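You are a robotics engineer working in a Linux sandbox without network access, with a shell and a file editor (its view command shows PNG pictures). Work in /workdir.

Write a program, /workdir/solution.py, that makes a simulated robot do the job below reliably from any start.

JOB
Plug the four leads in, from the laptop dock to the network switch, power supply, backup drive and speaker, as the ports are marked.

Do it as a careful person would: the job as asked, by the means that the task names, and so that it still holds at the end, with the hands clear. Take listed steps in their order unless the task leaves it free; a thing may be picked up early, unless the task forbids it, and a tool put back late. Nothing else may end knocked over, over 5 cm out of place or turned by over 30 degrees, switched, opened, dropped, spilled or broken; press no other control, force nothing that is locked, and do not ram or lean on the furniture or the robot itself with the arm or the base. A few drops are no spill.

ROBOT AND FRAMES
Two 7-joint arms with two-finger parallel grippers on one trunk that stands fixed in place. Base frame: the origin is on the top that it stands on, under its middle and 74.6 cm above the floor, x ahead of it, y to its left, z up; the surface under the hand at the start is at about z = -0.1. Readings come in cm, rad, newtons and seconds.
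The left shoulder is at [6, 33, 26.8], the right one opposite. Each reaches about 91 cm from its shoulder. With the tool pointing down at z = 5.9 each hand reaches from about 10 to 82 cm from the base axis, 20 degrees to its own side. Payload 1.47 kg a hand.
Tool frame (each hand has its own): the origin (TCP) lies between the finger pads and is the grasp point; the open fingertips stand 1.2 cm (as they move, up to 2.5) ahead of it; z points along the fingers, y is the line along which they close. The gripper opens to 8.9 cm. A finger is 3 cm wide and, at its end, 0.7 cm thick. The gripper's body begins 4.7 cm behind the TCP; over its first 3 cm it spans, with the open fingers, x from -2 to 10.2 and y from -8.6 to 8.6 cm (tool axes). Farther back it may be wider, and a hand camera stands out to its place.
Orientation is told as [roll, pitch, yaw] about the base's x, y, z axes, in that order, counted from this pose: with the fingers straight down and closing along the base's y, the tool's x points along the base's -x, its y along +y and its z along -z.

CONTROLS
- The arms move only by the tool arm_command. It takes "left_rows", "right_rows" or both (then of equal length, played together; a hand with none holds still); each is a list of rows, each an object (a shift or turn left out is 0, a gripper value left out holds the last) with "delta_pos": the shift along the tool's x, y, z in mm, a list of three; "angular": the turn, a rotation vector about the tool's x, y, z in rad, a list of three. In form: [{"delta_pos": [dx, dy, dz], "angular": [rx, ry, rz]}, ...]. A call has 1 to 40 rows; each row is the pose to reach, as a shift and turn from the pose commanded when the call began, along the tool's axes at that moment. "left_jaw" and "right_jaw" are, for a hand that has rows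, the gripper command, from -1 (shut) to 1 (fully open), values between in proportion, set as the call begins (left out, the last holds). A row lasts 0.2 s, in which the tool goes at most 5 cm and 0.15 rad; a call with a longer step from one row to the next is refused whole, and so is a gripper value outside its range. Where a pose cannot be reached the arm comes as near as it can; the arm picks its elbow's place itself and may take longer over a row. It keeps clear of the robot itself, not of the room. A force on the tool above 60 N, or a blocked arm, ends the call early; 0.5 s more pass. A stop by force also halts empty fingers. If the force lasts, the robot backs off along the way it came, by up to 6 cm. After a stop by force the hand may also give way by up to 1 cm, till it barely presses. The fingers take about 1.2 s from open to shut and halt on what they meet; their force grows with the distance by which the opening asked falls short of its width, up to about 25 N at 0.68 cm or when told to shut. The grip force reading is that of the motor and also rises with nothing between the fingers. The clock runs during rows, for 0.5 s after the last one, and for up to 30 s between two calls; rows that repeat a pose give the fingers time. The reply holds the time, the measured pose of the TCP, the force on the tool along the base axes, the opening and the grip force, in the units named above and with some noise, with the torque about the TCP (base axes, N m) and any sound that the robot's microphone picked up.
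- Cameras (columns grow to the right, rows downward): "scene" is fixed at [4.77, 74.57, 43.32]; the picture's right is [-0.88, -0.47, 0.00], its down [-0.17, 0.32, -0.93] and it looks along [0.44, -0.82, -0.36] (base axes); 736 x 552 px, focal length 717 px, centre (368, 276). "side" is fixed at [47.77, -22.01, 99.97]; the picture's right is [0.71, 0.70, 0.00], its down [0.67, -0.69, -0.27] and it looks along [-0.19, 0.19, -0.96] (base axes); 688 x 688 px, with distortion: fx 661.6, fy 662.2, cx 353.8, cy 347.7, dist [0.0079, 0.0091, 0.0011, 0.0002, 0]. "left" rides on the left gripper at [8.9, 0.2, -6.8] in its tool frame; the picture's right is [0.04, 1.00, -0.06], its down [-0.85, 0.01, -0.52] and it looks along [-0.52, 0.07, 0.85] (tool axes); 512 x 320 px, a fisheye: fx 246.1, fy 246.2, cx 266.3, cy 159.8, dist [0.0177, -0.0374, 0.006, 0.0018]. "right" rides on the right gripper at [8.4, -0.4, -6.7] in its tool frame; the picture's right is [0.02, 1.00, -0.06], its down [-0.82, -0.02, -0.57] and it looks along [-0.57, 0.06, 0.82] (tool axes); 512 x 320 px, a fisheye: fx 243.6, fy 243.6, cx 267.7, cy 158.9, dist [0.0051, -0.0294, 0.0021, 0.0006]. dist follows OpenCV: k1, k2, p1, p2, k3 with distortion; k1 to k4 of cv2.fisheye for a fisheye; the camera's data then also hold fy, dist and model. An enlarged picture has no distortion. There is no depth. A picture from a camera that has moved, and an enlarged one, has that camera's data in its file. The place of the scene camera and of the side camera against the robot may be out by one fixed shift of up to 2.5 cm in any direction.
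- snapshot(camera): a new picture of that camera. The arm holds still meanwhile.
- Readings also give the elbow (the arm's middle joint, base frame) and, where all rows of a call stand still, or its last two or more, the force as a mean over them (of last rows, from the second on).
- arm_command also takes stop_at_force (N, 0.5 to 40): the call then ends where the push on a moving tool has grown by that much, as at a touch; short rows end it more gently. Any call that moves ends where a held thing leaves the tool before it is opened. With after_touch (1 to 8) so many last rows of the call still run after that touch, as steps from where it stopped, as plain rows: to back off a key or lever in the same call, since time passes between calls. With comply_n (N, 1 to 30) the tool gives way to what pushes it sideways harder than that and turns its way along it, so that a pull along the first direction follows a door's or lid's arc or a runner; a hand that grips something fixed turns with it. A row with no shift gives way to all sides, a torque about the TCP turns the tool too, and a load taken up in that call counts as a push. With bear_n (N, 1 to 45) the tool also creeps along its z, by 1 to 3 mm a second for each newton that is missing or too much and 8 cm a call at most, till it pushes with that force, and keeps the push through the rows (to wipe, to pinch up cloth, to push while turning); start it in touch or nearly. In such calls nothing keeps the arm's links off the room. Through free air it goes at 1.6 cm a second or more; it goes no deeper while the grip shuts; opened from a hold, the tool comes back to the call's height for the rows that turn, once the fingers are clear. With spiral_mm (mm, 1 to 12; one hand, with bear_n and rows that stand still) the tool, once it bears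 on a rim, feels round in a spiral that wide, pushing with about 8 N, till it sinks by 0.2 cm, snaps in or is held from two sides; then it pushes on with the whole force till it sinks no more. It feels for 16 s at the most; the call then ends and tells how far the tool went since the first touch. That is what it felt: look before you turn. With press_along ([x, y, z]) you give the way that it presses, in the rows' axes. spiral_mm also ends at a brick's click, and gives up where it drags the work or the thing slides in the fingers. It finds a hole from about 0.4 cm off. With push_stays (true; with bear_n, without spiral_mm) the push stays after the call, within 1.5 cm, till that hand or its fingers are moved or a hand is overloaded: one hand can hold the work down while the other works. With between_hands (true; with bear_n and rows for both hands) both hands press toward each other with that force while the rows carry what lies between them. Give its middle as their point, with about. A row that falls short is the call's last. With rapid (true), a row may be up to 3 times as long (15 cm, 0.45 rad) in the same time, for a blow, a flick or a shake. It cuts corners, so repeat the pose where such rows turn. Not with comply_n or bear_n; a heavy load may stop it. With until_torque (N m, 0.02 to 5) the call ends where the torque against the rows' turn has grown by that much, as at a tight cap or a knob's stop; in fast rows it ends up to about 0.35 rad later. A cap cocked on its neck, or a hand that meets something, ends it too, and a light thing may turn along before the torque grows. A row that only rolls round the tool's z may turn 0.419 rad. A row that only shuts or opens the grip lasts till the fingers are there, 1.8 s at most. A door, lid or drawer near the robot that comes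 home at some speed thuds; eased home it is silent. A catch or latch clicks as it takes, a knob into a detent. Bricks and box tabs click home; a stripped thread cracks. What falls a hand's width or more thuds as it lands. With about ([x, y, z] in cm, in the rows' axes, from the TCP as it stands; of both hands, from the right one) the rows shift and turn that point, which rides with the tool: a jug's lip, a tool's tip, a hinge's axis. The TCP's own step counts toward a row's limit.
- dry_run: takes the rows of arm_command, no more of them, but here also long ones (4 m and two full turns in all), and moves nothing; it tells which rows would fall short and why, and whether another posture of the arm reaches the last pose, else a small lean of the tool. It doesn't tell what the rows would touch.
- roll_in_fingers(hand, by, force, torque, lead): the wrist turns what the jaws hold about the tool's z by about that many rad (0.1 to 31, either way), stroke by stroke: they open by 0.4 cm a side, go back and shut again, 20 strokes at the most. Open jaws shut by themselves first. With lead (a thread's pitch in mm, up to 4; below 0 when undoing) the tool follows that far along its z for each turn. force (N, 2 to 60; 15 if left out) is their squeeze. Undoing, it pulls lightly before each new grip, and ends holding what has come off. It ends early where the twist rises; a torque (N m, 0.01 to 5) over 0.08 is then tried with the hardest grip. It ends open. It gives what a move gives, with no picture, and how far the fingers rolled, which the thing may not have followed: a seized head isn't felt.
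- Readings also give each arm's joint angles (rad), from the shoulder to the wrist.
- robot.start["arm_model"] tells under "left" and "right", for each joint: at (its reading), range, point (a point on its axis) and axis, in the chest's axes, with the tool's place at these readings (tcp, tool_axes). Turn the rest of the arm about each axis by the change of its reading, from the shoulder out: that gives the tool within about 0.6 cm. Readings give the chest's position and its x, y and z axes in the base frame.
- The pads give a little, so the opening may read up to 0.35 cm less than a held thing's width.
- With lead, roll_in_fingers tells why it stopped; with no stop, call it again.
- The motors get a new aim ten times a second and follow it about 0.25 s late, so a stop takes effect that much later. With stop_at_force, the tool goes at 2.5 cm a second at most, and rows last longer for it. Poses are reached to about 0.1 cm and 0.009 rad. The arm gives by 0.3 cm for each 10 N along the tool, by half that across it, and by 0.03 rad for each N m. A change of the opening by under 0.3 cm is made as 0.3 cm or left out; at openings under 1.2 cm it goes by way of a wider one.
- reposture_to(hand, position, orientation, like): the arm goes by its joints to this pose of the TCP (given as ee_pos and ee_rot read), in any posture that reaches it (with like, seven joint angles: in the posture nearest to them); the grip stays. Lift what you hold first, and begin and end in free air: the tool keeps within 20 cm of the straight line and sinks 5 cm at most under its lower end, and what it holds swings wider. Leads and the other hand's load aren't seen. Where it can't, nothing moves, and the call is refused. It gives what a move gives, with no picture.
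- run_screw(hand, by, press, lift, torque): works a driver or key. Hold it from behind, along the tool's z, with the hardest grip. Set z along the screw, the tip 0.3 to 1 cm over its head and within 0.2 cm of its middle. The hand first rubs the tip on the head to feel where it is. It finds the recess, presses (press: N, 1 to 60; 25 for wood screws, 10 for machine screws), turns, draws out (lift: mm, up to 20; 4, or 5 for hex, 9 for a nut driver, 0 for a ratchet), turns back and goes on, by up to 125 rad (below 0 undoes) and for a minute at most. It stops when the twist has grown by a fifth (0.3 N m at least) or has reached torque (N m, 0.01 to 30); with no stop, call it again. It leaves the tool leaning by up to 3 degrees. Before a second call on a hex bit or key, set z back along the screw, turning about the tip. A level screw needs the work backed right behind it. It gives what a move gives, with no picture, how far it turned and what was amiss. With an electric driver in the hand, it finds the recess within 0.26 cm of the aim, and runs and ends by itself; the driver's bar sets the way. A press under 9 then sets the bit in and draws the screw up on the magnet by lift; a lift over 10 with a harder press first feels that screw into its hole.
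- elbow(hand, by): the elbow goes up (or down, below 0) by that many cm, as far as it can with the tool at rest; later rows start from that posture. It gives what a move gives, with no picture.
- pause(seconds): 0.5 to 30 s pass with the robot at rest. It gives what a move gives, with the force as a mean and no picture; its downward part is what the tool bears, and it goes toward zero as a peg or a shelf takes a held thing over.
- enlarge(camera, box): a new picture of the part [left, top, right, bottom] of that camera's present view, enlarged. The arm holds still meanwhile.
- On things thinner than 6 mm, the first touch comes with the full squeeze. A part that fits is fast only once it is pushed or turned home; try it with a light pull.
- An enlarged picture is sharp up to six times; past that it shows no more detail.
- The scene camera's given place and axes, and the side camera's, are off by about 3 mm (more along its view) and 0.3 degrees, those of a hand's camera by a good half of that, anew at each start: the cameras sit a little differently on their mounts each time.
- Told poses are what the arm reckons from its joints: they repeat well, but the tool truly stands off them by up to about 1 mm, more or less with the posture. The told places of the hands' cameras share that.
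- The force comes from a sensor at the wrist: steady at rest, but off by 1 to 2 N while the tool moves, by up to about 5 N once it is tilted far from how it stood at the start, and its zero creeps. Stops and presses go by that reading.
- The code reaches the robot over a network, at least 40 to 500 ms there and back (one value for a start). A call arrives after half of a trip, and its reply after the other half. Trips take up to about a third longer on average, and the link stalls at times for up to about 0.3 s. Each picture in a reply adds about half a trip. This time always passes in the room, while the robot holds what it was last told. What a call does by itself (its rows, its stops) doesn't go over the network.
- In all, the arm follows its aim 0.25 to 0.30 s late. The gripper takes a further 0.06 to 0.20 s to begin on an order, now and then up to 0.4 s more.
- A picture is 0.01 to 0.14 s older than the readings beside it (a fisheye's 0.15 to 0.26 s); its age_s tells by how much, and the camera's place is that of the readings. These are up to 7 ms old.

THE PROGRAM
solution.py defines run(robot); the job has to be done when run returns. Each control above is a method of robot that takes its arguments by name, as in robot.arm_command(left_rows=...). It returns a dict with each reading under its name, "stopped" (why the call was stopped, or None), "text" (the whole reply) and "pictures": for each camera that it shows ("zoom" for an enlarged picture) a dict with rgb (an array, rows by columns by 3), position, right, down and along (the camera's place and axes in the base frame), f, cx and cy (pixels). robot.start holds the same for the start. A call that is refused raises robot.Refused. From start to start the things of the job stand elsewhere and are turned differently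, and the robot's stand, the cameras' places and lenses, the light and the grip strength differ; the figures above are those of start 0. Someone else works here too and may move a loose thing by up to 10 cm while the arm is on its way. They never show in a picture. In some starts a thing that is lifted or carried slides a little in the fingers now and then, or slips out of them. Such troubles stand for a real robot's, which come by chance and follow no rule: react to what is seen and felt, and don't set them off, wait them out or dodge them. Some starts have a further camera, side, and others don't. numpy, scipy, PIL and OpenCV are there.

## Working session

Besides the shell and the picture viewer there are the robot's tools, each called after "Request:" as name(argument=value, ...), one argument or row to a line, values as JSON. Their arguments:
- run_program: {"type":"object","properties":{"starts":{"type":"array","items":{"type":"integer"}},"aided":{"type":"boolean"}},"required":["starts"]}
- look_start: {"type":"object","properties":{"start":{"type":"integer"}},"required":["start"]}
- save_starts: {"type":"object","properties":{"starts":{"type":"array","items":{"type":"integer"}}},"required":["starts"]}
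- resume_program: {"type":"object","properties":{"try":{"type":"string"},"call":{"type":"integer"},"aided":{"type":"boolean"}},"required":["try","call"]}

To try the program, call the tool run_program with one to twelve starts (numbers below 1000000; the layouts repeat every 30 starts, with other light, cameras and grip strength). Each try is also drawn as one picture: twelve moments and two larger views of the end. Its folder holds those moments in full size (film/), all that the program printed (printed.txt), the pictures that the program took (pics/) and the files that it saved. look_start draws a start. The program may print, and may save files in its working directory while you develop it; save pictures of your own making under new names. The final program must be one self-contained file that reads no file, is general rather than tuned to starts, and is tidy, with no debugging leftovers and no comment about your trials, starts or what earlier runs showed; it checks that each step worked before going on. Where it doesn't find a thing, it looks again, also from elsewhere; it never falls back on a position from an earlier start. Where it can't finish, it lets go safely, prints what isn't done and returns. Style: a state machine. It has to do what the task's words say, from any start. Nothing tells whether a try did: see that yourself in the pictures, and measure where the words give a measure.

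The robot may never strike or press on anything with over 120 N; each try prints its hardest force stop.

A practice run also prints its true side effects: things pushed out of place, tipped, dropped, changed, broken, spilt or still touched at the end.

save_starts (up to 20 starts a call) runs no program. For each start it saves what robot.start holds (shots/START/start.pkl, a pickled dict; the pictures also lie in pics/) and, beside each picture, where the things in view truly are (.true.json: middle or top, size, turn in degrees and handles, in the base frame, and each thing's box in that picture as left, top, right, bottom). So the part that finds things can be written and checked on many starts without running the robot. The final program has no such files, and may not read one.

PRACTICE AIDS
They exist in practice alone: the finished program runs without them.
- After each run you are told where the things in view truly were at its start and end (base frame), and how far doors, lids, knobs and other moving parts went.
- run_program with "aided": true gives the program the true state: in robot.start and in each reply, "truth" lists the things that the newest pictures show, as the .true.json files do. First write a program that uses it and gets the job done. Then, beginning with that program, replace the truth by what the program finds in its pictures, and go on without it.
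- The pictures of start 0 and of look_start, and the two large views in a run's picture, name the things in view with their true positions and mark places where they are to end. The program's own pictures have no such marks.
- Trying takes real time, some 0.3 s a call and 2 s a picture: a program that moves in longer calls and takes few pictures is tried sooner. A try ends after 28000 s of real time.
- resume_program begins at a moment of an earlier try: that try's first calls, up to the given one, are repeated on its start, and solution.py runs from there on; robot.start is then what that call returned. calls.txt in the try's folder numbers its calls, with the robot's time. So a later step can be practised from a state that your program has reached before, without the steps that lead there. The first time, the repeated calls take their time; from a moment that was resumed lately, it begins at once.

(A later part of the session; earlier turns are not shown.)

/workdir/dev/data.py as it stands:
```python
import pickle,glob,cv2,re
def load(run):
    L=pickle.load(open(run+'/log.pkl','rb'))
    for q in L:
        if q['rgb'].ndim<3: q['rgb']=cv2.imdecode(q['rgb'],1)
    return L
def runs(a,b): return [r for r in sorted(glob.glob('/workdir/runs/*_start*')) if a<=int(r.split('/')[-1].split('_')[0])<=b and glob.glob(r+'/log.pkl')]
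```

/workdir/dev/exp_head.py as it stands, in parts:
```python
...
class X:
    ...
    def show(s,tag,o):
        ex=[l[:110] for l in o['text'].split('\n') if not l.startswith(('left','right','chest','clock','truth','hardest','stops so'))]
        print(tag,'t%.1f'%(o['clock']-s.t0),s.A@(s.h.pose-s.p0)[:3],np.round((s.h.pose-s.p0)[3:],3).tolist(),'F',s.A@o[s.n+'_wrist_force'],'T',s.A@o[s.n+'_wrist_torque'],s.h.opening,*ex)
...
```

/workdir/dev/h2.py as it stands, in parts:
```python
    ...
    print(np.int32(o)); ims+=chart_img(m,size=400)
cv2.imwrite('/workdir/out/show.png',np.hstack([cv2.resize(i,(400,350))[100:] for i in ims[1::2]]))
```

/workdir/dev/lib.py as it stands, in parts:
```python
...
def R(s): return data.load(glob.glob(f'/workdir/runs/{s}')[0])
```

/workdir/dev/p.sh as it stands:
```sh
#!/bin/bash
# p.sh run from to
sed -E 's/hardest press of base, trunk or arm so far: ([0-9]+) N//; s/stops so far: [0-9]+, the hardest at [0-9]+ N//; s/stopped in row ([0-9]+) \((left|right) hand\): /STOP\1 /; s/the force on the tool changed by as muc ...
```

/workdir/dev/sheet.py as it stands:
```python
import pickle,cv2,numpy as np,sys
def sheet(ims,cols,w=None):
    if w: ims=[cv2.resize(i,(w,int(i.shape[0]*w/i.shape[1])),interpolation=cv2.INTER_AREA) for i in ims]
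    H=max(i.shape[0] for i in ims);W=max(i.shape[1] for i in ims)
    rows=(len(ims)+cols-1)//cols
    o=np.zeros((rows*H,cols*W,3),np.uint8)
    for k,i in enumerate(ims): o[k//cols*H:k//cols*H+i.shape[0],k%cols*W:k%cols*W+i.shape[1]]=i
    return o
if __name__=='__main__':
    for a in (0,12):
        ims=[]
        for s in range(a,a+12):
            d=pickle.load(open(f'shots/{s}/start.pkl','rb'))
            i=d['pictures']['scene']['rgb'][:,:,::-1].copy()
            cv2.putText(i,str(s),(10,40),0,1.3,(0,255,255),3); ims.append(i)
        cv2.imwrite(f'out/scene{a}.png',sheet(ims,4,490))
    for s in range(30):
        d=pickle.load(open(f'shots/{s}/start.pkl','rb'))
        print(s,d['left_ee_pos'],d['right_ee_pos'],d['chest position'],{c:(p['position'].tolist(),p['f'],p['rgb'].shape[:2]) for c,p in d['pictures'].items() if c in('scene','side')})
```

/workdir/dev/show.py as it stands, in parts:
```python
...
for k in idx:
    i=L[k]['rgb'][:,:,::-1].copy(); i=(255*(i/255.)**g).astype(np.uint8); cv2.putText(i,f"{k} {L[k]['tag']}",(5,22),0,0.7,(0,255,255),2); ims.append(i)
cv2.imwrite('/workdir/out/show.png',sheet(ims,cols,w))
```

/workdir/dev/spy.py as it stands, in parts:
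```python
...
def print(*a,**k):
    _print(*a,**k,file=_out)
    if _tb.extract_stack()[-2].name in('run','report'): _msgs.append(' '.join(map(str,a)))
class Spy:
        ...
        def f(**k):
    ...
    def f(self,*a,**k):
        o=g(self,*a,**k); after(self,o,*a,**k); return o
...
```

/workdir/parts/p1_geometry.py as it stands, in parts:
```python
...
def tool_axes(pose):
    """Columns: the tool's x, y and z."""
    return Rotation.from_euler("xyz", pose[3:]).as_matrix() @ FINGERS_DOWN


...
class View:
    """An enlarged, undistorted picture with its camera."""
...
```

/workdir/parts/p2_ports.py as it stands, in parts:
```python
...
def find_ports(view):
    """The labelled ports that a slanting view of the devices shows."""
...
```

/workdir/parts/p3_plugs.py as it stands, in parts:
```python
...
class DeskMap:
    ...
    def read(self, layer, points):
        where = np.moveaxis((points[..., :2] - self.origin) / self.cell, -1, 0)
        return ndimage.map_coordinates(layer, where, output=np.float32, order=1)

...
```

Request:
run_program(
  starts=[172,120,121,125,126,132],
)

```text
start 172: the program ran to its end; ended at 76 s after 58 calls; force stops 0; side effects: none; picture: runs/031_start172/film.png
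truly, at the start (base frame, cm): network lead middle [45.2, 6.7, 2.5]; network plug middle [60.4, -3.9, 0.5], turned -63.0 degrees; network plug middle [46.6, 24.4, 0.5], turned -65.0 degrees; power lead middle [36.7, 10.9, 0.4]; power plug middle [46.4, 4.0, 0.4], turned -120.0 degrees; power plug middle [40.7, 13.4, 0.5], turned -123.0 degrees; drive lead middle [31.8, -10.6, 0.1]; drive plug middle [39.7, -12.3, 0.3], turned -154.0 degrees; drive plug middle [32.3, -21.2, 0.3], turned -149.0 degrees; sound lead middle [31.1, -13.4, 0.1]; sound plug middle [42.9, -1.3, 0.4], turned -147.0 degrees; sound plug middle [41.5, -27.1, 0.4], turned -67.0 degrees
truly, at the end (base frame, cm): network lead middle [45.2, 6.7, 2.5]; network plug middle [60.4, -3.9, 0.5], turned -63.0 degrees; network plug middle [46.6, 24.4, 0.5], turned -65.0 degrees; power lead middle [36.7, 10.9, 0.4]; power plug middle [46.4, 4.0, 0.4], turned -120.0 degrees; power plug middle [40.7, 13.4, 0.5], turned -123.0 degrees; drive lead middle [31.8, -10.6, 0.1]; drive plug middle [39.7, -12.3, 0.3], turned -154.0 degrees; drive plug middle [32.3, -21.2, 0.3], turned -149.0 degrees; sound lead middle [31.1, -13.4, 0.1]; sound plug middle [42.9, -1.3, 0.4], turned -147.0 degrees; sound plug middle [41.5, -27.1, 0.4], turned -67.0 degrees

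read_ports: not all ports could be read; Not done: the ports were not found, so no lead is plugged in.; END t 76 cpu 22 x1

start 120: the program ran to its end; ended at 565 s after 304 calls; force stops 0; side effects: none; picture: runs/031_start120/film.png
truly, at the start (base frame, cm): network lead middle [21.2, 10.4, 0.1]; network plug middle [36.7, -0.7, 0.5], turned -100.0 degrees; network plug middle [30.3, 26.1, 0.5], turned -94.0 degrees; power lead middle [31.8, 7.2, 0.1]; power plug middle [36.8, 5.3, 0.5], turned -30.0 degrees; power plug middle [39.8, 14.4, 0.5], turned -65.0 degrees; drive lead middle [39.8, -15.8, 0.1]; drive plug middle [48.6, -11.9, 0.4], turned -108.0 degrees; drive plug middle [44.1, -17.6, 0.4], turned -42.0 degrees; sound lead middle [33.9, -28.4, 0.1]; sound plug middle [32.0, -7.1, 0.5], turned -36.0 degrees; sound plug middle [49.1, -29.4, 0.5], turned -17.0 degrees
truly, at the end (base frame, cm): network lead middle [32.3, 13.9, 0.8]; network plug middle [46.9, 3.2, 2.9], turned -78.0 degrees; network plug middle [39.8, 33.7, 2.9], turned -77.0 degrees; power lead middle [37.0, 12.2, 1.6]; power plug middle [45.6, 7.4, 2.9], turned -77.0 degrees; power plug middle [42.8, 19.5, 2.9], turned -77.0 degrees; drive lead middle [43.0, -13.4, 1.8]; drive plug middle [48.6, -5.4, 2.8], turned -77.0 degrees; drive plug middle [51.4, -17.5, 2.9], turned -76.0 degrees; sound lead middle [39.7, -19.4, 0.9]; sound plug middle [47.9, -1.1, 2.8], turned -77.0 degrees; sound plug middle [55.0, -31.6, 2.9], turned -77.0 degrees
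.n.n.p.pF.d.d.s.sRs
END t 565 cpu 36; WANT 46.6,3.1 39.5,33.6 45.4,7.4 42.6,19.4 48.4,-5.4 51.3,-17.5 47.8,-1.1 54.9,-31.6 z3.0 x1

start 121: the program ran to its end; ended at 475 s after 257 calls; force stops 0; side effects: none; picture: runs/031_start121/film.png
truly, at the start (base frame, cm): network lead middle [26.6, 10.0, 0.2]; network plug middle [41.8, 2.2, 0.6], turned -71.0 degrees; network plug middle [35.5, 27.1, 0.6], turned -52.0 degrees; power lead middle [30.0, 14.1, 0.2]; power plug middle [29.8, 6.7, 0.6], turned -113.0 degrees; power plug middle [42.4, 16.1, 0.6], turned -100.0 degrees; drive lead middle [27.8, -18.3, 0.2]; drive plug middle [36.4, -15.3, 0.5], turned -134.0 degrees; drive plug middle [30.3, -24.8, 0.5], turned -54.0 degrees; sound lead middle [29.2, -20.0, 0.2]; sound plug middle [40.6, -7.8, 0.6], turned -140.0 degrees; sound plug middle [41.9, -35.1, 0.6], turned -97.0 degrees
truly, at the end (base frame, cm): network lead middle [33.3, 13.7, 0.9]; network plug middle [45.5, -1.9, 3.0], turned -89.0 degrees; network plug middle [45.1, 29.4, 2.9], turned -89.0 degrees; power lead middle [37.8, 8.5, 1.9]; power plug middle [45.2, 2.5, 2.9], turned -89.0 degrees; power plug middle [45.0, 14.9, 2.9], turned -90.0 degrees; drive lead middle [38.1, -16.2, 1.4]; drive plug middle [45.3, -10.7, 2.9], turned -90.0 degrees; drive plug middle [45.4, -23.1, 2.9], turned -89.0 degrees; sound lead middle [33.4, -22.7, 0.9]; sound plug middle [45.6, -6.3, 3.0], turned -89.0 degrees; sound plug middle [45.9, -37.6, 3.0], turned -89.0 degrees
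.n.n.p.p.d.d.s.sRs
END t 475 cpu 32; WANT 45.2,-1.9 45.0,29.4 45.0,2.5 44.9,14.9 45.1,-10.7 45.3,-23.1 45.4,-6.3 45.7,-37.6 z3.1 x1

start 125: the program ran to its end; ended at 555 s after 314 calls; force stops 0; side effects: none; picture: runs/031_start125/film.png
truly, at the start (base frame, cm): network lead middle [24.3, 24.5, -0.5]; network plug middle [37.4, 9.8, -0.1], turned -95.0 degrees; network plug middle [36.4, 40.7, -0.1], turned -102.0 degrees; power lead middle [35.2, 23.0, -0.5]; power plug middle [39.1, 17.6, -0.1], turned -100.0 degrees; power plug middle [45.6, 29.0, -0.1], turned -70.0 degrees; drive lead middle [37.5, -10.7, -0.5]; drive plug middle [48.1, -9.6, -0.2], turned -88.0 degrees; drive plug middle [40.5, -17.8, -0.2], turned -116.0 degrees; sound lead middle [30.2, -14.5, -0.5]; sound plug middle [42.7, -0.7, -0.1], turned -81.0 degrees; sound plug middle [43.8, -21.9, -0.1], turned -82.0 degrees
truly, at the end (base frame, cm): network lead middle [33.7, 20.7, 0.3]; network plug middle [46.6, 6.4, 2.3], turned -89.0 degrees; network plug middle [46.0, 37.7, 2.3], turned -89.0 degrees; power lead middle [39.2, 15.9, 0.8]; power plug middle [46.2, 10.8, 2.3], turned -89.0 degrees; power plug middle [46.0, 23.2, 2.3], turned -89.0 degrees; drive lead middle [39.3, -8.8, 0.8]; drive plug middle [46.5, -2.4, 2.3], turned -88.0 degrees; drive plug middle [46.7, -14.8, 2.2], turned -89.0 degrees; sound lead middle [34.4, -13.6, 0.3]; sound plug middle [46.7, 2.0, 2.2], turned -89.0 degrees; sound plug middle [47.3, -29.3, 2.2], turned -90.0 degrees
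.n.nF.p.pF.s.sRs.d.d
END t 555 cpu 43; WANT 46.4,6.4 45.9,37.7 46.2,10.8 46.0,23.2 46.5,-2.3 46.8,-14.8 46.7,2.0 47.5,-29.4 z2.4 x1

start 126: the program ran to its end; ended at 590 s after 333 calls; force stops 0; side effects: none; picture: runs/031_start126/film.png
truly, at the start (base frame, cm): network lead middle [11.3, 8.7, -0.2]; network plug middle [27.8, 0.3, 0.3], turned -77.0 degrees; network plug middle [20.3, 25.7, 0.3], turned -65.0 degrees; power lead middle [33.4, 5.7, -0.1]; power plug middle [39.5, -1.2, 0.2], turned -93.0 degrees; power plug middle [41.3, 11.1, 0.2], turned -101.0 degrees; drive lead middle [26.3, -18.2, -0.2]; drive plug middle [30.5, -11.5, 0.1], turned -112.0 degrees; drive plug middle [34.1, -21.1, 0.1], turned -33.0 degrees; sound lead middle [25.0, -23.5, -0.2]; sound plug middle [32.9, -4.2, 0.2], turned -36.0 degrees; sound plug middle [40.0, -40.6, 0.2], turned -99.0 degrees
truly, at the end (base frame, cm): network lead middle [28.7, 15.1, 0.6]; network plug middle [40.9, -0.1, 2.6], turned -90.0 degrees; network plug middle [41.2, 31.2, 2.6], turned -90.0 degrees; power lead middle [33.9, 10.1, 1.2]; power plug middle [40.6, 4.3, 2.6], turned -90.0 degrees; power plug middle [40.8, 16.7, 2.6], turned -90.0 degrees; drive lead middle [33.1, -14.8, 1.1]; drive plug middle [40.5, -8.9, 2.6], turned -91.0 degrees; drive plug middle [40.4, -21.3, 2.6], turned -91.0 degrees; sound lead middle [28.4, -19.9, 0.5]; sound plug middle [40.9, -4.5, 2.6], turned -90.0 degrees; sound plug middle [40.5, -35.8, 2.5], turned -91.0 degrees
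F.pF.p.n.n.d.d.sF.sRs
END t 590 cpu 43; WANT 40.7,-0.1 41.0,31.2 40.5,4.3 40.6,16.7 40.4,-8.9 40.3,-21.3 40.8,-4.5 40.5,-35.8 z2.7 x1

start 132: the program ran to its end; ended at 1307 s after 719 calls; force stops 0; side effects: none; picture: runs/031_start132/film.png
truly, at the start (base frame, cm): network lead middle [20.8, 40.9, 0.0]; network plug middle [24.4, 23.5, 0.5], turned -65.0 degrees; network plug middle [37.8, 55.6, 0.5], turned -98.0 degrees; power lead middle [25.0, 34.3, 0.1]; power plug middle [31.0, 27.7, 0.4], turned -87.0 degrees; power plug middle [33.3, 38.5, 0.4], turned -117.0 degrees; drive lead middle [34.3, 5.9, 0.0]; drive plug middle [43.3, 8.8, 0.3], turned -106.0 degrees; drive plug middle [40.2, -0.9, 0.3], turned -108.0 degrees; sound lead middle [31.3, 4.0, 0.0]; sound plug middle [42.5, 27.5, 0.4], turned -50.0 degrees; sound plug middle [38.5, -12.4, 0.4], turned -48.0 degrees
truly, at the end (base frame, cm): network lead middle [33.9, 34.6, 1.7]; network plug middle [44.1, 22.0, 2.8], turned -83.0 degrees; network plug middle [40.4, 53.2, 2.8], turned -83.0 degrees; power lead middle [35.3, 31.8, 1.4]; power plug middle [43.4, 26.4, 2.8], turned -83.0 degrees; power plug middle [41.9, 38.7, 2.8], turned -83.0 degrees; drive lead middle [38.3, 6.2, 1.7]; drive plug middle [44.9, 13.3, 2.8], turned -83.0 degrees; drive plug middle [46.3, 1.0, 2.8], turned -85.0 degrees; sound lead middle [33.8, 1.4, 0.5]; sound plug middle [43.2, 17.5, 0.7], turned -101.0 degrees; sound plug middle [48.4, -13.4, 2.8], turned -83.0 degrees
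.n.nF.F.sRsTCF.s.s.s.p.p.d.d.s.s.sF.s.s.s.s
free_plug: the sound lead caught on the way; pick: the fingers came down on something; Not done: the sound lead is not plugged into the laptop dock.; END t 1307 cpu 74; WANT 44.0,22.0 40.3,53.1 43.2,26.4 41.8,38.7 44.7,13.3 46.3,1.0 44.6,17.7 48.4,-13.4 z2.9 x1
```

```bash
cd /workdir && cat dev/lib.py; python - <<'E'
exec(open('/workdir/dev/lib.py').read())
L=R('031_start172')
for k,q in enumerate(L):
    if q['tag']=='read_ports':
        P=find_ports(View(q,tool_axes(q['pose'])@q['err']))
        print(k,q['cam'][0],q['pose'][:2].round(0),'mean %.0f'%q['rgb'].mean(),*[f'{p.lead.name[0]} {p.mouth.round(1)} {p.match:.2f}' for p in P],sep=' | ')
E
```

```text
import glob,sys
sys.path.insert(0,'/workdir/dev')
for _f in sorted(glob.glob('/workdir/parts/p*.py')): exec(compile(open(_f).read(),_f,'exec'))
import data,time,pickle
from sheet import sheet
np.set_printoptions(precision=2,suppress=True,linewidth=200)
def chart_of(q):
    c=q['chart']; v=View(q,tool_axes(q['pose'])@q['err'])
    d=Desk.__new__(Desk); d.origin=c['origin']; d.yaw=c['yaw']; d.span=c['span']
    return DeskMap(v,c['desk'],c['hiding'],d.is_desk,c['cell'])
def chart_img(m,plugs=(),size=420):
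    a,b=np.meshgrid(np.arange(m.seen.shape[0]),np.arange(m.seen.shape[1]),indexing='ij')
    g=np.stack([m.origin[0]+a*m.cell,m.origin[1]+b*m.cell,a*0+m.level],-1)
    i=np.uint8(255*(m.view.sample(m.view.rgb,g)/255)**.8)[:,:,::-1].copy()
    j=np.zeros_like(i); j[m.seen]=128
    for l,c in zip(LEADS,((0,255,255),(255,255,255),(255,0,0),(0,255,0))): j[m.mask[l]>0]=c
    for p in plugs:
        P=lambda x:tuple(np.int32((x[:2]-m.origin)/m.cell)[::-1].tolist())
        cv2.line(i,P(p.tail),P(p.front),(0,0,255),1); cv2.circle(i,P(p.front),3,(0,0,255),1)
    k=size/max(i.shape); return [cv2.resize(x[::-1,::-1],None,fx=k,fy=k,interpolation=cv2.INTER_AREA) for x in(i,j)]
def R(s): return data.load(glob.glob(f'/workdir/runs/{s}')[0])
4 | r | [38. -7.] | mean 124 | d [ 49.2 -19.6   2.9] 0.97
5 | r | [38. -7.] | mean 129 | s [48.9 -2.9  2.9] 0.95 | d [49.  -7.3  3. ] 0.96
6 | r | [38. -7.] | mean 114 | p [48.8  5.9  3. ] 0.95 | s [48.8 -2.9  3.1] 0.85
7 | r | [ 42. -24.] | mean 76 | s [ 49.3 -34.1   3. ] 0.90
8 | r | [ 42. -24.] | mean 123 | d [ 49.2 -19.7   2.9] 0.97
9 | r | [ 42. -24.] | mean 139 | d [48.9 -7.5  3.1] 0.95 | d [ 49.1 -19.7   3. ] 0.93
10 | l | [42. 12.] | mean 100 | s [49.  -2.8  3. ] 0.83 | p [48.9  6.   3. ] 0.87 | d [48.9 -7.   3.2] 0.87
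11 | l | [42. 12.] | mean 118 | p [48.9  6.   3. ] 0.86 | p [48.7 18.3  3. ] 0.93
12 | l | [42. 12.] | mean 152 | p [48.7 18.3  2.9] 0.92
13 | l | [41. 32.] | mean 105 | p [48.7 18.4  3. ] 0.84
14 | l | [41. 32.] | mean 163 | n [48.5 32.8  3.1] 0.96
15 | l | [41. 32.] | mean 197
16 | l | [41. 50.] | mean 158 | n [48.5 33.   3.1] 0.90
17 | l | [41. 50.] | mean 180
18 | l | [41. 50.] | mean 93
19 | l | [41. 41.] | mean 129 | n [48.5 33.   3.1] 0.95
20 | l | [41. 41.] | mean 180
21 | l | [41. 41.] | mean 155
22 | l | [42. 22.] | mean 114 | p [48.8  6.1  3. ] 0.84
23 | l | [42. 22.] | mean 123 | p [48.7 18.3  3. ] 0.90
24 | l | [42. 22.] | mean 167 | n [48.5 32.7  3.1] 0.96
25 | l | [42.  3.] | mean 129 | d [48.9 -7.1  3. ] 0.91 | s [49.  -2.8  2.9] 0.89
26 | l | [42.  3.] | mean 115 | s [49.  -2.8  2.9] 0.90 | p [48.9  5.9  2.9] 0.91
27 | l | [42.  3.] | mean 124 | p [48.7 18.2  2.9] 0.91
28 | r | [ 42. -16.] | mean 91 | s [ 49.5 -34.    2.9] 0.87
29 | r | [ 42. -16.] | mean 133 | d [ 49.2 -19.6   2.9] 0.97
30 | r | [ 42. -16.] | mean 123 | d [48.9 -7.3  3. ] 0.96 | s [48.9 -3.   3. ] 0.91
31 | r | [ 42. -25.] | mean 78 | s [ 49.4 -34.1   2.9] 0.89
32 | r | [ 42. -25.] | mean 112 | d [ 49.2 -19.7   2.9] 0.97
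33 | r | [ 42. -25.] | mean 145 | d [ 49.2 -19.7   2.9] 0.97 | d [48.9 -7.5  3.1] 0.95
34 | r | [42. -2.] | mean 116 | d [ 49.2 -19.6   2.9] 0.94 | d [49.  -7.2  3. ] 0.92
35 | r | [42. -2.] | mean 131 | s [49.  -2.8  3. ] 0.92 | d [49.  -7.2  3. ] 0.92
36 | r | [42. -2.] | mean 129 | p [48.8  5.9  3. ] 0.93 | p [48.6 18.1  3. ] 0.71
```

```bash
cd /workdir && dev/p.sh 031_132 | grep -n "== push_home.*sound laptop\|^[a-z_]*:" | head -30; n=$(dev/p.sh 031_132 | grep -n "== push_home.*sound laptop" | head -1 | cut -d: -f1); dev/p.sh 031_132 $((n-22)) $((n+22))
```

```text
123:free_plug: the sound lead caught on the way
151:pick: the fingers came down on something
327:== push_home call 276 t 480 pic 85 sound laptop dock
369:== push_home call 307 t 540 pic 91 sound laptop dock
411:== push_home call 338 t 599 pic 97 sound laptop dock
630:== push_home call 490 t 874 pic 136 sound laptop dock
670:== push_home call 520 t 933 pic 141 sound laptop dock
705:== push_home call 545 t 978 pic 146 sound laptop dock
769:== push_home call 596 t 1072 pic 156 sound laptop dock
809:== push_home call 626 t 1130 pic 161 sound laptop dock
849:== push_home call 656 t 1189 pic 166 sound laptop dock
889:== push_home call 686 t 1248 pic 171 sound laptop dock
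 pic | 81 | s [35.09 17.78] -0.15 m0.89
== gauge_port call 262 t 453 pic 82 sound laptop dock
 264 l [42.78 17.54 12.07] [-0. -0.17 0.12] [-0.5 0.5 0.3] 8.87 
 gauge ('sound', array([ 0.11, -2.15, 3.01]), 0.97)
== check_below call 265 t 456 pic 83 sound laptop dock
 pic | 83
 pic | 83
== sight_plug call 266 t 456 pic 84 sound laptop dock
 267 l [39.37 17.19 11.31] [-0. 0. -0.15] [-0.1 0.1 -0.3] 8.87 
 pic | 84 | s [35.11 17.76] -0.10 m0.90
 clutter 0.02
== pick call 268 t 458 pic 85 sound laptop dock
 269 l [34.45 17.83 6.06] [ 0.01 0. -0.1 ] [-0.3 0.3 0. ] 2.18 
 270 l [34.47 17.84 6.08] [ 0.01 0. -0.1 ] [-0.4 0.2 0. ] 2.18 
 271 l [34.44 17.82 3.08] [-0. -0.01 -0.09] [-0.5 -0.1 0.1] 2.18 g7.0 
 272 l [34.5 17.79 2.33] [-0. 0. -0.1] [-0.5 0.4 0.2] 2.18 g3.5 STOP11 touch
 273 l [34.51 17.79 2.33] [-0. 0. -0.1] [-0.3 0.6 0.3] 2.18 
 274 l [34.5 17.78 2.42] [-0. 0. -0.1] [-0.1 0.3 0.1] 1.16 
 touch [-0.1 -0.08 -0.1 -0.11 -0.13 -0.09 -0.09]
== carry call 274 t 472 pic 85 sound laptop dock
 275 l [-2.19 0.01 -0.08] [0. 0. 0.12] [-0.3 0.04 -0.3 ] 1.16 g8 
 276 l [-2.23 0.03 0.07] [-0. -0. 0.12] [-0.29 0.14 -0.1 ] 1.16 
== push_home call 276 t 480 pic 85 sound laptop dock
 277 l [-1.1 -0.01 -0.02] [-0. 0. 0.12] [-0.98 0.22 -0.4 ] 1.16 g3.5 STOP15 touch
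 278 l [-1.06 -0.05 -0.05] [-0. 0.01 0.12] [-10.22 1.25 1.6 ] 1.16 b10.0 
 279 l [-1.04 -0.06 -0.03] [0. 0.02 0.12] [-18.27 1.33 2.6 ] 1.16 b18.0 
 280 l [-1.01 -0.07 -0.03] [0. 0.04 0.11] [-25.94 1.26 2.9 ] 1.16 b26.0 
 281 l [-1.03 -0.06 -0.05] [0. 0.03 0.11] [-18.47 0.55 0.6 ] 1.16 b18.0 ROCK 
 282 l [-0.95 -0.05 0.02] [0.01 0.05 0.11] [-34.47 1.5 5.1 ] 1.16 b34.0 
 283 l [-0.99 -0.05 -0.05] [0.01 0.04 0.11] [-26.4 0.81 0.8 ] 1.16 b26.0 ROCK 
 284 l [-0.94 -0.08 0.01] [0.01 0.06 0.11] [-44.18 3.7 7.1 ] 1.16 b42.0 
 285 l [-0.95 -0.06 -0.04] [0. 0.05 0.11] [-34.72 0.32 2.1 ] 1.16 b34.0 ROCK 
 286 l [-0.93 -0.07 -0.02] [0.01 0.06 0.11] [-0.62 -0.13 -0.2 ] 1.16 g3.5 STOP5 touch
 287 l [-0.94 -0.06 -0.03] [0.01 0.06 0.11] [-0.1 0.01 -0.3 ] 2.31 
 288 l [-0.93 -0.03 5. ] [0.01 0.06 0.11] [ 0. 0. -0.2] 2.31 
== check_seat call 288 t 508 pic 85 sound laptop dock
 289 l [48.6 18.3 13.65] [0. 0.01 0.12] [-0.4 0.1 0.1] 8.87 
 seat sound None
== take_stock call 290 t 511 pic 86 sound laptop dock
== find_plug call 290 t 511 pic 86
 291 l [35.17 12.54 24.69] [-0. 0. 0.12] [-0.1 0.3 0.1] 8.87 
 pic | 86 | s [42.84 17.59] -0.24 m0.88
 pic | 87 | s [42.83 17.6 ] -0.24 m0.87
== gauge_port call 293 t 513 pic 88 sound laptop dock
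 295 l [43.03 17.56 12.15] [ 0. -0.17 0.12] [-0.6 0.6 0.2] 8.87 
```

```bash
cd /workdir && python - <<'E'
exec(open('/workdir/dev/lib.py').read())
A=R('031_start172'); B=R('031_start132')
ims=[]
for L,ks in((A,(6,10,26,35)),(B,(82,84,85,88))):
    for k in ks:
        i=L[k]['rgb'][:,:,::-1].copy(); cv2.putText(i,f"{k} {L[k]['tag']}",(5,22),0,0.7,(0,255,255),2); ims.append(i)
cv2.imwrite('out/show.png',sheet(ims,4,400))
E
dev/p.sh 031_132 | grep -A3 "== push_home.*sound laptop" | grep -v "^--\|==" | cut -c1-80; dev/p.sh 031_132 100 156 | cut -c1-130
```

```text
 277 l [-1.1 -0.01 -0.02] [-0. 0. 0.12] [-0.98 0.22 -0.4 ] 1.16 g3.5 STOP15 touc
 278 l [-1.06 -0.05 -0.05] [-0. 0.01 0.12] [-10.22 1.25 1.6 ] 1.16 b10.0 
 279 l [-1.04 -0.06 -0.03] [0. 0.02 0.12] [-18.27 1.33 2.6 ] 1.16 b18.0 
 308 l [-1.03 -0.04 0.01] [0. 0. 0.13] [-0.99 0.12 -0.1 ] 1.16 g3.5 STOP16 touch
 309 l [-1.01 -0.08 -0.01] [0. 0.01 0.13] [-10.14 1.14 1.8 ] 1.16 b10.0 
 310 l [-0.99 -0.07 -0.02] [0. 0.02 0.12] [-18.34 1.64 2.6 ] 1.16 b18.0 
 339 l [-1.08 -0.04 -0.03] [0. 0. 0.12] [-1.13 -0.16 0. ] 1.16 g3.5 STOP15 touch
 340 l [-1.05 0.01 -0.08] [0. 0.01 0.12] [-9.84 1.1 0.7 ] 1.16 b10.0 
 341 l [-1.03 0.01 -0.07] [0.01 0.02 0.12] [-18.32 0.93 2.9 ] 1.16 b18.0 
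 491 l [-1.07 -0.01 0. ] [0. 0. 0.12] [-0.52 -0.14 0. ] 1.16 g3.5 STOP15 touch
 492 l [-1.03 -0.02 -0.01] [0.01 0.02 0.12] [-9.78 0.79 0.5 ] 1.16 b10.0 
 493 l [-1.03 -0.04 0.02] [0.01 0.03 0.12] [-17.68 1.26 3.3 ] 1.16 b18.0 
 521 l [-1.11 -0.02 -0.06] [0. 0. 0.13] [-0.64 -0.32 -0.1 ] 1.16 g3.5 STOP15 tou
 522 l [-1.08 0. -0.08] [0. 0.02 0.12] [-10.32 0.46 0.4 ] 1.16 b10.0 
 523 l [-1.06 0. -0.05] [0.01 0.03 0.12] [-18.53 0.86 3. ] 1.16 b18.0 
 546 l [-1.09 0.03 -0.06] [0. 0. 0.12] [-1.19 0.15 0. ] 1.16 g3.5 STOP15 touch
 547 l [-1.06 0.02 -0.11] [0. 0.02 0.11] [-9.93 -0.5 0.4 ] 1.16 b10.0 
 548 l [-1.05 0.01 -0.08] [0. 0.02 0.11] [-17.78 1.27 3.2 ] 1.16 b18.0 
 597 l [-1.08 0.01 -0.08] [ 0. -0. 0.12] [-0.88 0.21 -0.4 ] 1.16 g3.5 STOP15 tou
 598 l [-1.06 0.05 -0.05] [0.01 0.01 0.12] [-9.81 0.5 1.1 ] 1.16 b10.0 
 599 l [-1.03 0.02 -0.08] [0.01 0.02 0.12] [-17.69 1.16 2.9 ] 1.16 b18.0 
 627 l [-1.09 -0.04 -0.05] [0.01 0.01 0.12] [-0.6 0.07 0.1 ] 1.16 g3.5 STOP15 to
 628 l [-1.07 0.01 -0.02] [0. 0.02 0.12] [-10.92 0.53 1. ] 1.16 b10.0 
 629 l [-1.04 -0.02 -0.09] [0. 0.03 0.12] [-17.7 1.06 1.7 ] 1.16 b18.0 
 657 l [-1.05 -0.06 -0.02] [-0.01 -0. 0.12] [-1.17 0.34 0. ] 1.16 g3.5 STOP15 to
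 658 l [-1.02 -0.06 -0.04] [-0. 0.01 0.12] [-11.19 -0.04 1. ] 1.16 b10.0 
 659 l [-1. -0.06 -0.02] [-0. 0.02 0.12] [-18.24 0.82 3.3 ] 1.16 b18.0 
 687 l [-1.07 -0.07 -0.07] [0. 0. 0.12] [-0.99 0.12 -0.1 ] 1.16 g3.5 STOP16 touc
 688 l [-1.04 -0.04 -0.04] [0. 0.02 0.12] [-10.62 0.49 0.8 ] 1.16 b10.0 
 689 l [-1.02 -0.05 -0.01] [0.01 0.02 0.12] [-18.29 1.23 2.8 ] 1.16 b18.0 
 pic | 32 | p [33.26 38.52] -0.47 m0.91
 pic | 33 | p [30.89 27.62] 0.02 m0.92
== gauge_port call 87 t 142 pic 34 power laptop dock
 89 l [41.79 26.22 12.15] [-0. -0.17 0.12] [-0.5 0.7 0.6] 8.87 
 gauge ('power', array([0.15, 6.68, 3.02]), 0.97)
== check_below call 90 t 146 pic 35 power laptop dock
 pic | 35
 pic | 35 | s [42.31 27.35] 0.71 m0.85
== find_plug call 91 t 146 pic 36
 92 l [35.26 12.5 24.71] [ 0. -0. 0.13] [-0.1 0.5 -0.1] 8.87 
 pic | 36 | s [42.36 27.3 ] 0.70 m0.89
 pic | 37 | s [42.31 27.33] 0.70 m0.90
== gauge_port call 94 t 150 pic 38 sound laptop dock
== free_plug call 94 t 150 pic 38 sound laptop dock
 95 l [42.12 25.19 23.2 ] [ 0. -0. 0.12] [-0.3 0.4 0.2] 8.87 
 pic | 38 | s [42.3 27.34] 0.70 m0.90
 99 l [39.28 24.92 6.11] [0. 0. 0.65] [-0.1 0.2 0.2] 1.43 
 100 l [39.29 24.92 6.13] [0. 0. 0.65] [0. 0.5 0.1] 1.43 
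 101 l [39.35 24.88 3.05] [0.01 0. 0.65] [-0.1 0.4 -0.3] 1.43 g7.0 
 102 l [39.39 24.9 2.32] [0. 0. 0.65] [0. 0.2 0.7] 1.43 g3.5 STOP10 touch
 103 l [39.39 24.9 2.32] [0. 0. 0.65] [-0.3 0.3 0.5] 1.43 
 104 l [39.4 24.91 2.39] [0. 0. 0.65] [-0.8 0.4 0.3] 0.37 
 105 l [35.24 17.81 4.32] [-0. -0. 0.19] [ 0.5 1. -0.7] 0.31 g8 STOP25 touch
free_plug: the sound lead caught on the way
== recover call 105 t 172 pic 39 sound laptop dock
 106 l [39.23 24.18 6.87] [-0.01 0.01 0.61] [-0.3 -1.9 -0.9] 0.31 g6 STOP14 touch
 107 l [39.23 24.17 6.87] [-0.01 0.01 0.61] [-0.4 0. -0.1] 1.53 
 108 l [39.16 24.19 11.9 ] [-0.01 0.01 0.61] [ 0.2 -0.2 -0.1] 1.53 
== take_stock call 108 t 181 pic 39 sound laptop dock
== find_plug call 108 t 181 pic 39
 109 l [35.15 12.62 24.73] [ 0.01 -0. 0.12] [0.1 0.2 0. ] 8.87 
 pic | 39
 111 l [26.06 38.01 27.84] [-0. -0. 0.] [0.1 0. 0.1] 8.87 
 112 r [ 37.95 -10.72 24.41] [0. 0. 0.12] [ 0. 0.3 -0.3] 8.87 E-13 J1.8,-1.4
 pic | 40 | s [ 38.39 -12.45] 0.55 m0.91
 pic | 41 | s [ 38.41 -12.49] 0.55 m0.90
== gauge_port call 114 t 190 pic 42 sound speaker
 116 r [ 46.03 -13.73 12.7 ] [-0.01 -0.17 0.13] [0.4 0. 0. ] 8.87 E-12 J1.9,-1.1
 gauge ('sound', array([ 0.12, -33.43, 2.93]), 0.98)
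== check_below call 117 t 193 pic 43 sound speaker
 pic | 43
 pic | 43
== sight_plug call 118 t 193 pic 44 sound speaker
 119 r [ 42.04 -10.25 10.94] [ 0. -0.01 0.55] [ 0.8 0. -0.3] 8.87 E-11 J1.8,-1.2
 pic | 44 | s [ 38.37 -12.52] 0.54 m0.88
 clutter 0.00
== pick call 120 t 196 pic 45 sound speaker
 121 r [ 35.55 -14.26 6.2 ] [-0. -0.07 0.55] [ 0.6 0. -0.5] 2.01 E-14 J2.3,-0.8
 122 r [ 35.56 -14.24 6.21] [ 0. -0.07 0.55] [ 0.6 0. -0.5] 2.01 E-14 J2.3,-0.8
 123 r [ 35.6 -14.19 3.15] [ 0. -0.07 0.55] [ 0.2 -0.3 0. ] 2.01 g7.0 E-14 J2.3,-0.8
 124 r [ 35.57 -14.19 2.64] [ 0. -0.07 0.55] [0.6 0.1 1.2] 2.01 g3.5 E-14 J2.3,-0.7 STOP9 touch
pick: the fingers came down on something
== recover call 124 t 207 pic 45 sound speaker
 125 r [ 35.56 -14.22 7.64] [ 0. -0.07 0.55] [ 0.3 0.1 -0.3] 2.01 E-14 J2.3,-0.9
== take_stock call 125 t 208 pic 45 sound speaker
== find_plug call 125 t 208 pic 45
 126 r [ 24.9 -22.93 27.9 ] [ 0. 0. -0.] [ 0.4 0.4 -0.2] 8.87 E-17 J2.3,-1.4
```

View /workdir/out/show.png

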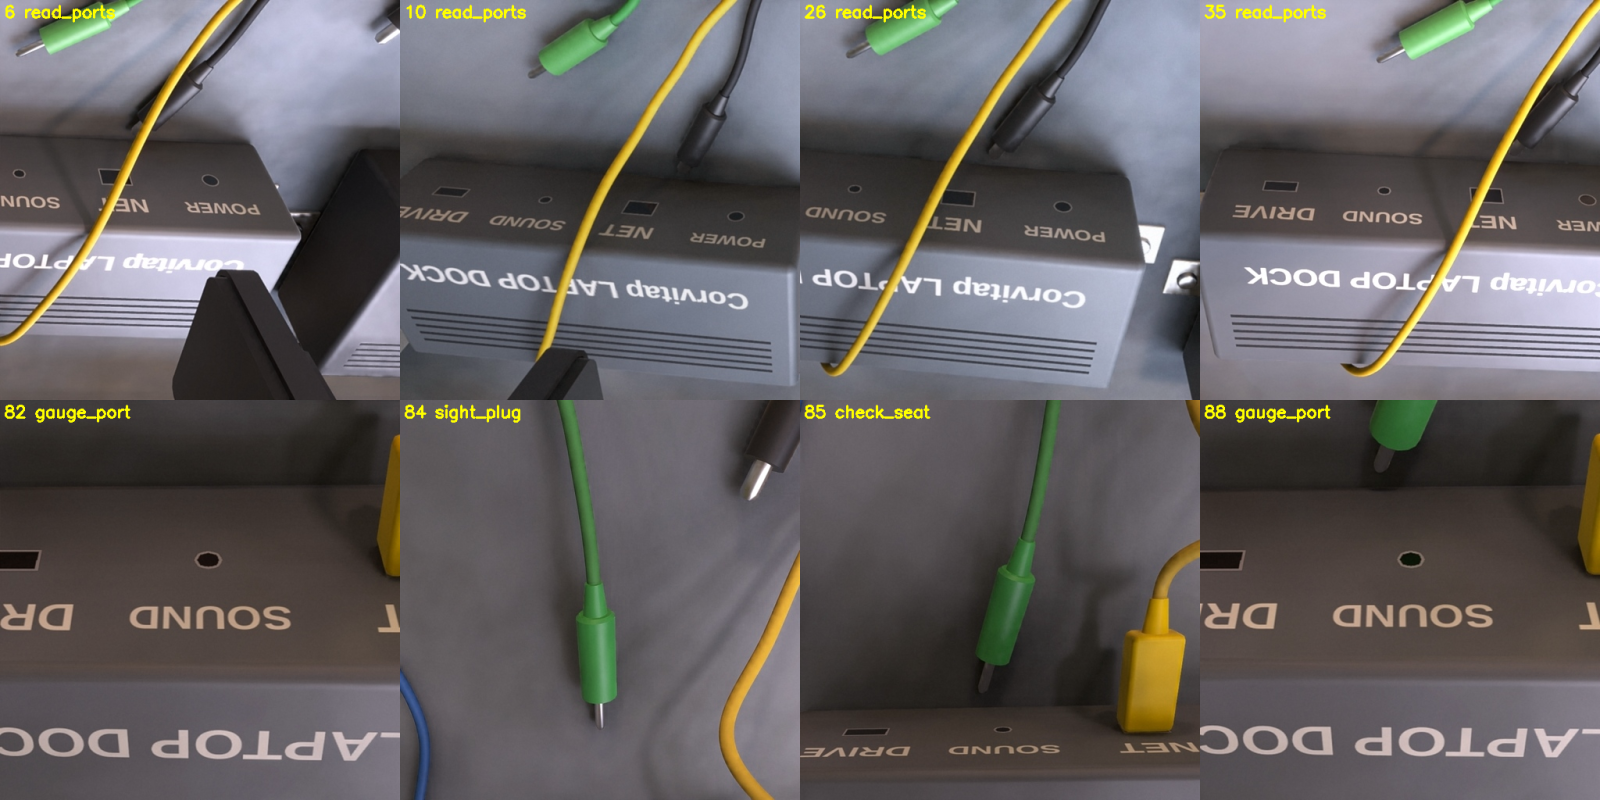

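```bash
cd /workdir && cat > dev/depths.py <<'E'
import re,glob,sys
tip=dict(n=1.3,p=.9,d=.9,s=1.4)
for r in sorted(sum((glob.glob(f'/workdir/runs/{a}*/trace.txt') for a in sys.argv[1:]),[])):
    out=[]; prev=''
    for blk in open(r).read().split('== ')[1:]:
        w=blk.split('\n'); h=w[0].split()
        if h[0]=='push_home':
            k=h[7][0]; s=('R' if prev=='regrip' else '')+(k.upper() if 'dock' in w[0] else k)
            rows=[(l.split()[1],[float(x) for x in re.search(r'\[(.*?)\]',l)[1].split()],l) for l in w[1:] if re.match(r'\s+\d+ [lr] ',l)]
            if len(rows)<2: continue
            s+=rows[0][0]+' %.2f'%(rows[1][1][0]+tip[k])
            for _,p,l in rows[2:]:
                if ' g4' in l: s+='@%.2f(%.2f,%.2f)'%(p[0]+tip[k],p[1],p[2])
            last=[p for _,p,l in rows[1:] if 'g3.5' in l]
            if last: s+=' >%.2f'%last[0][0]+'*'*('snap' in blk)
            out.append(s.replace('0.','.'))
        prev=h[0]
    print(r.split('/')[3][4:].replace('start',''),' | '.join(out[:12]))
E
python dev/depths.py 028 029 031
```

```text
101 Nr 1.47 >.57* | nl 1.41 >.70* | Pl .84 >.59* | pl 1.06 >.64* | Dr .61 >.59* | dr .55 >.71* | Sr 1.15 >.54* | sr 1.32 >-.12*
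104 Pl .69 >.09* | pl .95 >.13* | Nl 1.59 >.30* | nl 1.50 >.22* | Dr .69 >.05* | dr .82 >.05* | Sr 1.30 >.16* | sr .12@1.34(.06,-.13) >-.06*
112 nl 1.31 >.20* | pl .73 >.26* | Pl .74 >.35* | Dr .79 >.12* | dr .45 >.14* | Sr 1.32 >.33* | sr 1.08 >-.21 | Rsr 1.32 >-.04*
93 Nl .85 >.13* | nl .94 >.21* | Pl .46 >.20* | pl .45 >.21* | Dr .52 >.21* | dr .36 >.04* | Sr .95 >.22* | sr .91 >-.48 | Rsr .69 >-.12 | sr .11@.68(-.27,.07) >-.72 | Rsr .80 >.36*
94 Nl 1.26 >.18* | nl 1.13 >.25* | Pl .55 >.20* | pl .54 >.09* | Dr .45 >.08* | dr .44 >.06* | sr .92 >-.40 | Rsr .87 >.39* | Sr .30@.66(-.01,.25) >.44*
98 Nl .79 >.15* | nl 1.01 >.27* | Pl .50 >.21* | pl .39 >.16* | Dr .51 >.06* | dr .44 >.06* | Sr .88 >.15* | sr 1.00 >-.36 | Rsr .80 >.44*
103 nl 1.41 >.16* | Nl 1.48 >.18* | Pl 1.08 >.18* | pl 1.07 >.17* | Dr .78 >.08* | dr .75 >-.01* | Sl 1.54 >.13* | sr 1.02 >-.12* | Rsr 1.37 >.36 | sr 1.10 >-.11* | Rsr 1.29 >.39 | sr 1.06 >-.11*
105 Nl 1.60 >.30* | nl 1.43 >.16* | Pl .10@.39(.03,.09) >-.36* | pl .70 >.16* | Dr .86 >.10* | dr .73 >.10* | Sr 1.00 >.14* | sr 1.34 >-.06*
111 Dr .51 >.19* | dr .54 >.07* | Nl .96 >.27* | nl .91 >.14* | Pl 1.33 >.68* | pl .58 >.61* | Sr 1.05 >.63* | sr 1.02 >-.23 | Rsr 1.07 >.17*
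142 nl .95 >.11* | Pl .58 >.04* | pl .53 >.13* | Dr .35 >.09* | dr .38 >.08* | Sr .91 >.07* | sr .92 >-.40 | Rsr .85 >.00*
97 Nl 1.05 >.16* | nl 1.39 >.10* | Pl .66 >.17* | pl .53 >.09* | Sl 1.14 >.14* | sr 1.37 >.01* | Rsr 1.30 >.01 | sr 1.44 >.00* | Dr .47 >.03* | dr .52 >.09*
99 Sl 1.26 >.16* | sr 1.40 >-.01* | Nl 1.45 >.14* | nl 1.33 >.04* | pl 1.03 >.13* | Pl 1.06 >.16* | Dr .98 >.08* | dr .90 >.01*
120 Nl .89 >.21* | nl .91 >.23* | Pl .42 >.21* | pl .35 >.23* | Dr .29 >.10* | dr .38 >.02* | Sr .90 >.26* | sr .97 >-.39 | Rsr .77 >.28*
121 Nr 1.14 >.24* | nl 1.37 >.11* | Pl .53 >.14* | pl 1.06 >.19* | Dr .94 >.19* | dr .70 >.14* | Sr 1.06 >.36* | sr .93 >-.45 | Rsr .81 >.28*
125 Nl .92 >.23* | nl .85 >.19* | Pl .41 >.13* | pl .34 >.08* | Sl .91 >.19* | sr .20@.93(.11,-.04) >-.47 | Rsr .69 >-.04* | Dr .43 >.08* | dr .22@.32(-.00,-.06) >-.05*
126 Pl .47 >.11* | pl .43 >.07* | Nr .29@1.05(-.08,-.50) >.23* | nl .94 >.20* | Dr .43 >.02* | dr .46 >.07* | Sr .91 >.08* | sr .91 >-.40 | Rsr .82 >-.01*
132 Nl 1.05 >.17* | nl 1.06 >.15* | sr .85 >-.52 | Rsr .73 >.02* | Sl .34 >-.93 | Sl .39 >-.90 | Sl .35 >-.94 | pl .50 >.20* | Pl .53 >.13* | Dl .49 >.17* | dl .27@.39(.17,.10) >.04* | Sl .37 >-.94
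172 
```

```bash
cd /workdir && grep -h -B1 " g4" runs/0{28,29,31}*/trace.txt | grep -v "^--" | sed -E 's/ +/ /g' | cut -c1-260; grep -h "spiral" runs/031_start1{25,26,32}/calls.txt | cut -c1-60,400-700 | head -3
```

```text
 233 r [-1.28 -0.04 -0.09] [ 0. -0.06 -0.07] [-10.48 0.73 1.3 ] 0.66 b10.0 E-25 J2.4,-0.6
 234 r [-0.06 0.06 -0.13] [-0.01 -0.1 -0.07] [-0.44 0.57 -0.3 ] 0.66 b10.0 g4 E-25 J2.3,-0.6 the right tool went since the first touch: [1.22, 0.03, -0.03] heard: snap stopped in row 7 (right hand): it sank and bears again, or is held from two sides; the comma
 293 r [-1.29 0.02 -0.12] [ 0. -0.06 0.17] [-11.07 1.11 0.9 ] 0.66 b10.0 E-17 J2.1,-1.0
 294 r [-0.72 -0.27 0.07] [ 0. -0.08 0.17] [-1.31 0.63 0.3 ] 0.63 b10.0 g4 E-18 J2.1,-1.0 the right tool went since the first touch: [0.63, -0.19, 0.19] stopped in row 7 (right hand): it sank and bears again, or is held from two sides; the commanded pose is no
 325 r [-1.1 0.13 -0.03] [ 0. 0.01 -0.04] [-9.63 0.41 -0.1 ] 1.16 b10.0 E-7 J1.5,-1.3
 326 r [-0.74 -0.01 0.25] [ 0. -0.02 -0.04] [-1.28 -0.47 -0.1 ] 1.16 b10.0 g4 E-7 J1.6,-1.2 the right tool went since the first touch: [0.36, -0.16, 0.28] stopped in row 7 (right hand): it sank and bears again, or is held from two sides; the commanded pose is 
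 115 l [-0.8 0.03 0.08] [ 0. 0.01 -0.12] [-7.61 0.52 0.8 ] 1.18 b10.0 
 116 l [-0.51 0.03 0.09] [ 0. 0.01 -0.12] [0.05 0.41 0.2 ] 1.18 b10.0 g4 the left tool went since the first touch: [0.29, -0.04, 0.01] heard: snap stopped in row 7 (left hand): it sank and bears again, or is held from two sides; the commanded pose is now the m
 224 r [-1.2 -0. -0.09] [ 0. -0.05 0.02] [-9.99 0.54 0.7 ] 0.72 b10.0 E-21 J2.2,-0.8
 225 r [-0.47 0.11 -0.04] [ 0. -0.07 0.03] [-1.19 0.63 0. ] 0.72 b10.0 g4 E-21 J2.2,-0.7 the right tool went since the first touch: [0.74, 0.12, 0.05] stopped in row 7 (right hand): it sank and bears again, or is held from two sides; the commanded pose is now 
 289 r [-0.68 -0.02 0.02] [0.01 0.01 0.03] [-9.27 1.52 1. ] 1.72 b10.0 E-11 J1.9,-1.1
 290 r [-0.58 -0. -0.06] [ 0.01 -0.01 0.03] [-0.79 0.62 0.2 ] 1.72 b10.0 g4 E-10 J1.9,-1.1 the right tool went since the first touch: [0.08, 0.01, -0.09] stopped in row 7 (right hand): it sank and bears again, or is held from two sides; the commanded pose is n
 142 r [-1.01 0.09 -0.07] [ 0.01 0.01 -0.01] [-10.9 -0.49 1. ] 1.52 b10.0 E-7 J1.7,-1.2
 143 r [-0.25 -0.08 -0.5 ] [-0. -0.01 0.01] [-0.5 0.4 -0.5] 1.48 b10.0 g4 E-7 J1.7,-1.1 the right tool went since the first touch: [0.77, -0.16, -0.43] stopped in row 7 (right hand): it sank and bears again, or is held from two sides; the commanded pose is now
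 449 l [-0.63 -0. 0.02] [0. 0.01 0.11] [-9.53 1.17 1.5 ] 1.67 b10.0 
 450 l [-0.51 0.17 0.1 ] [-0.03 0.01 0.1 ] [0.04 0.3 0.1 ] 1.73 b10.0 g4 the left tool went since the first touch: [0.09, 0.2, 0.08] stopped in row 7 (left hand): it sank and bears again, or is held from two sides; the commanded pose is now the measured one
```

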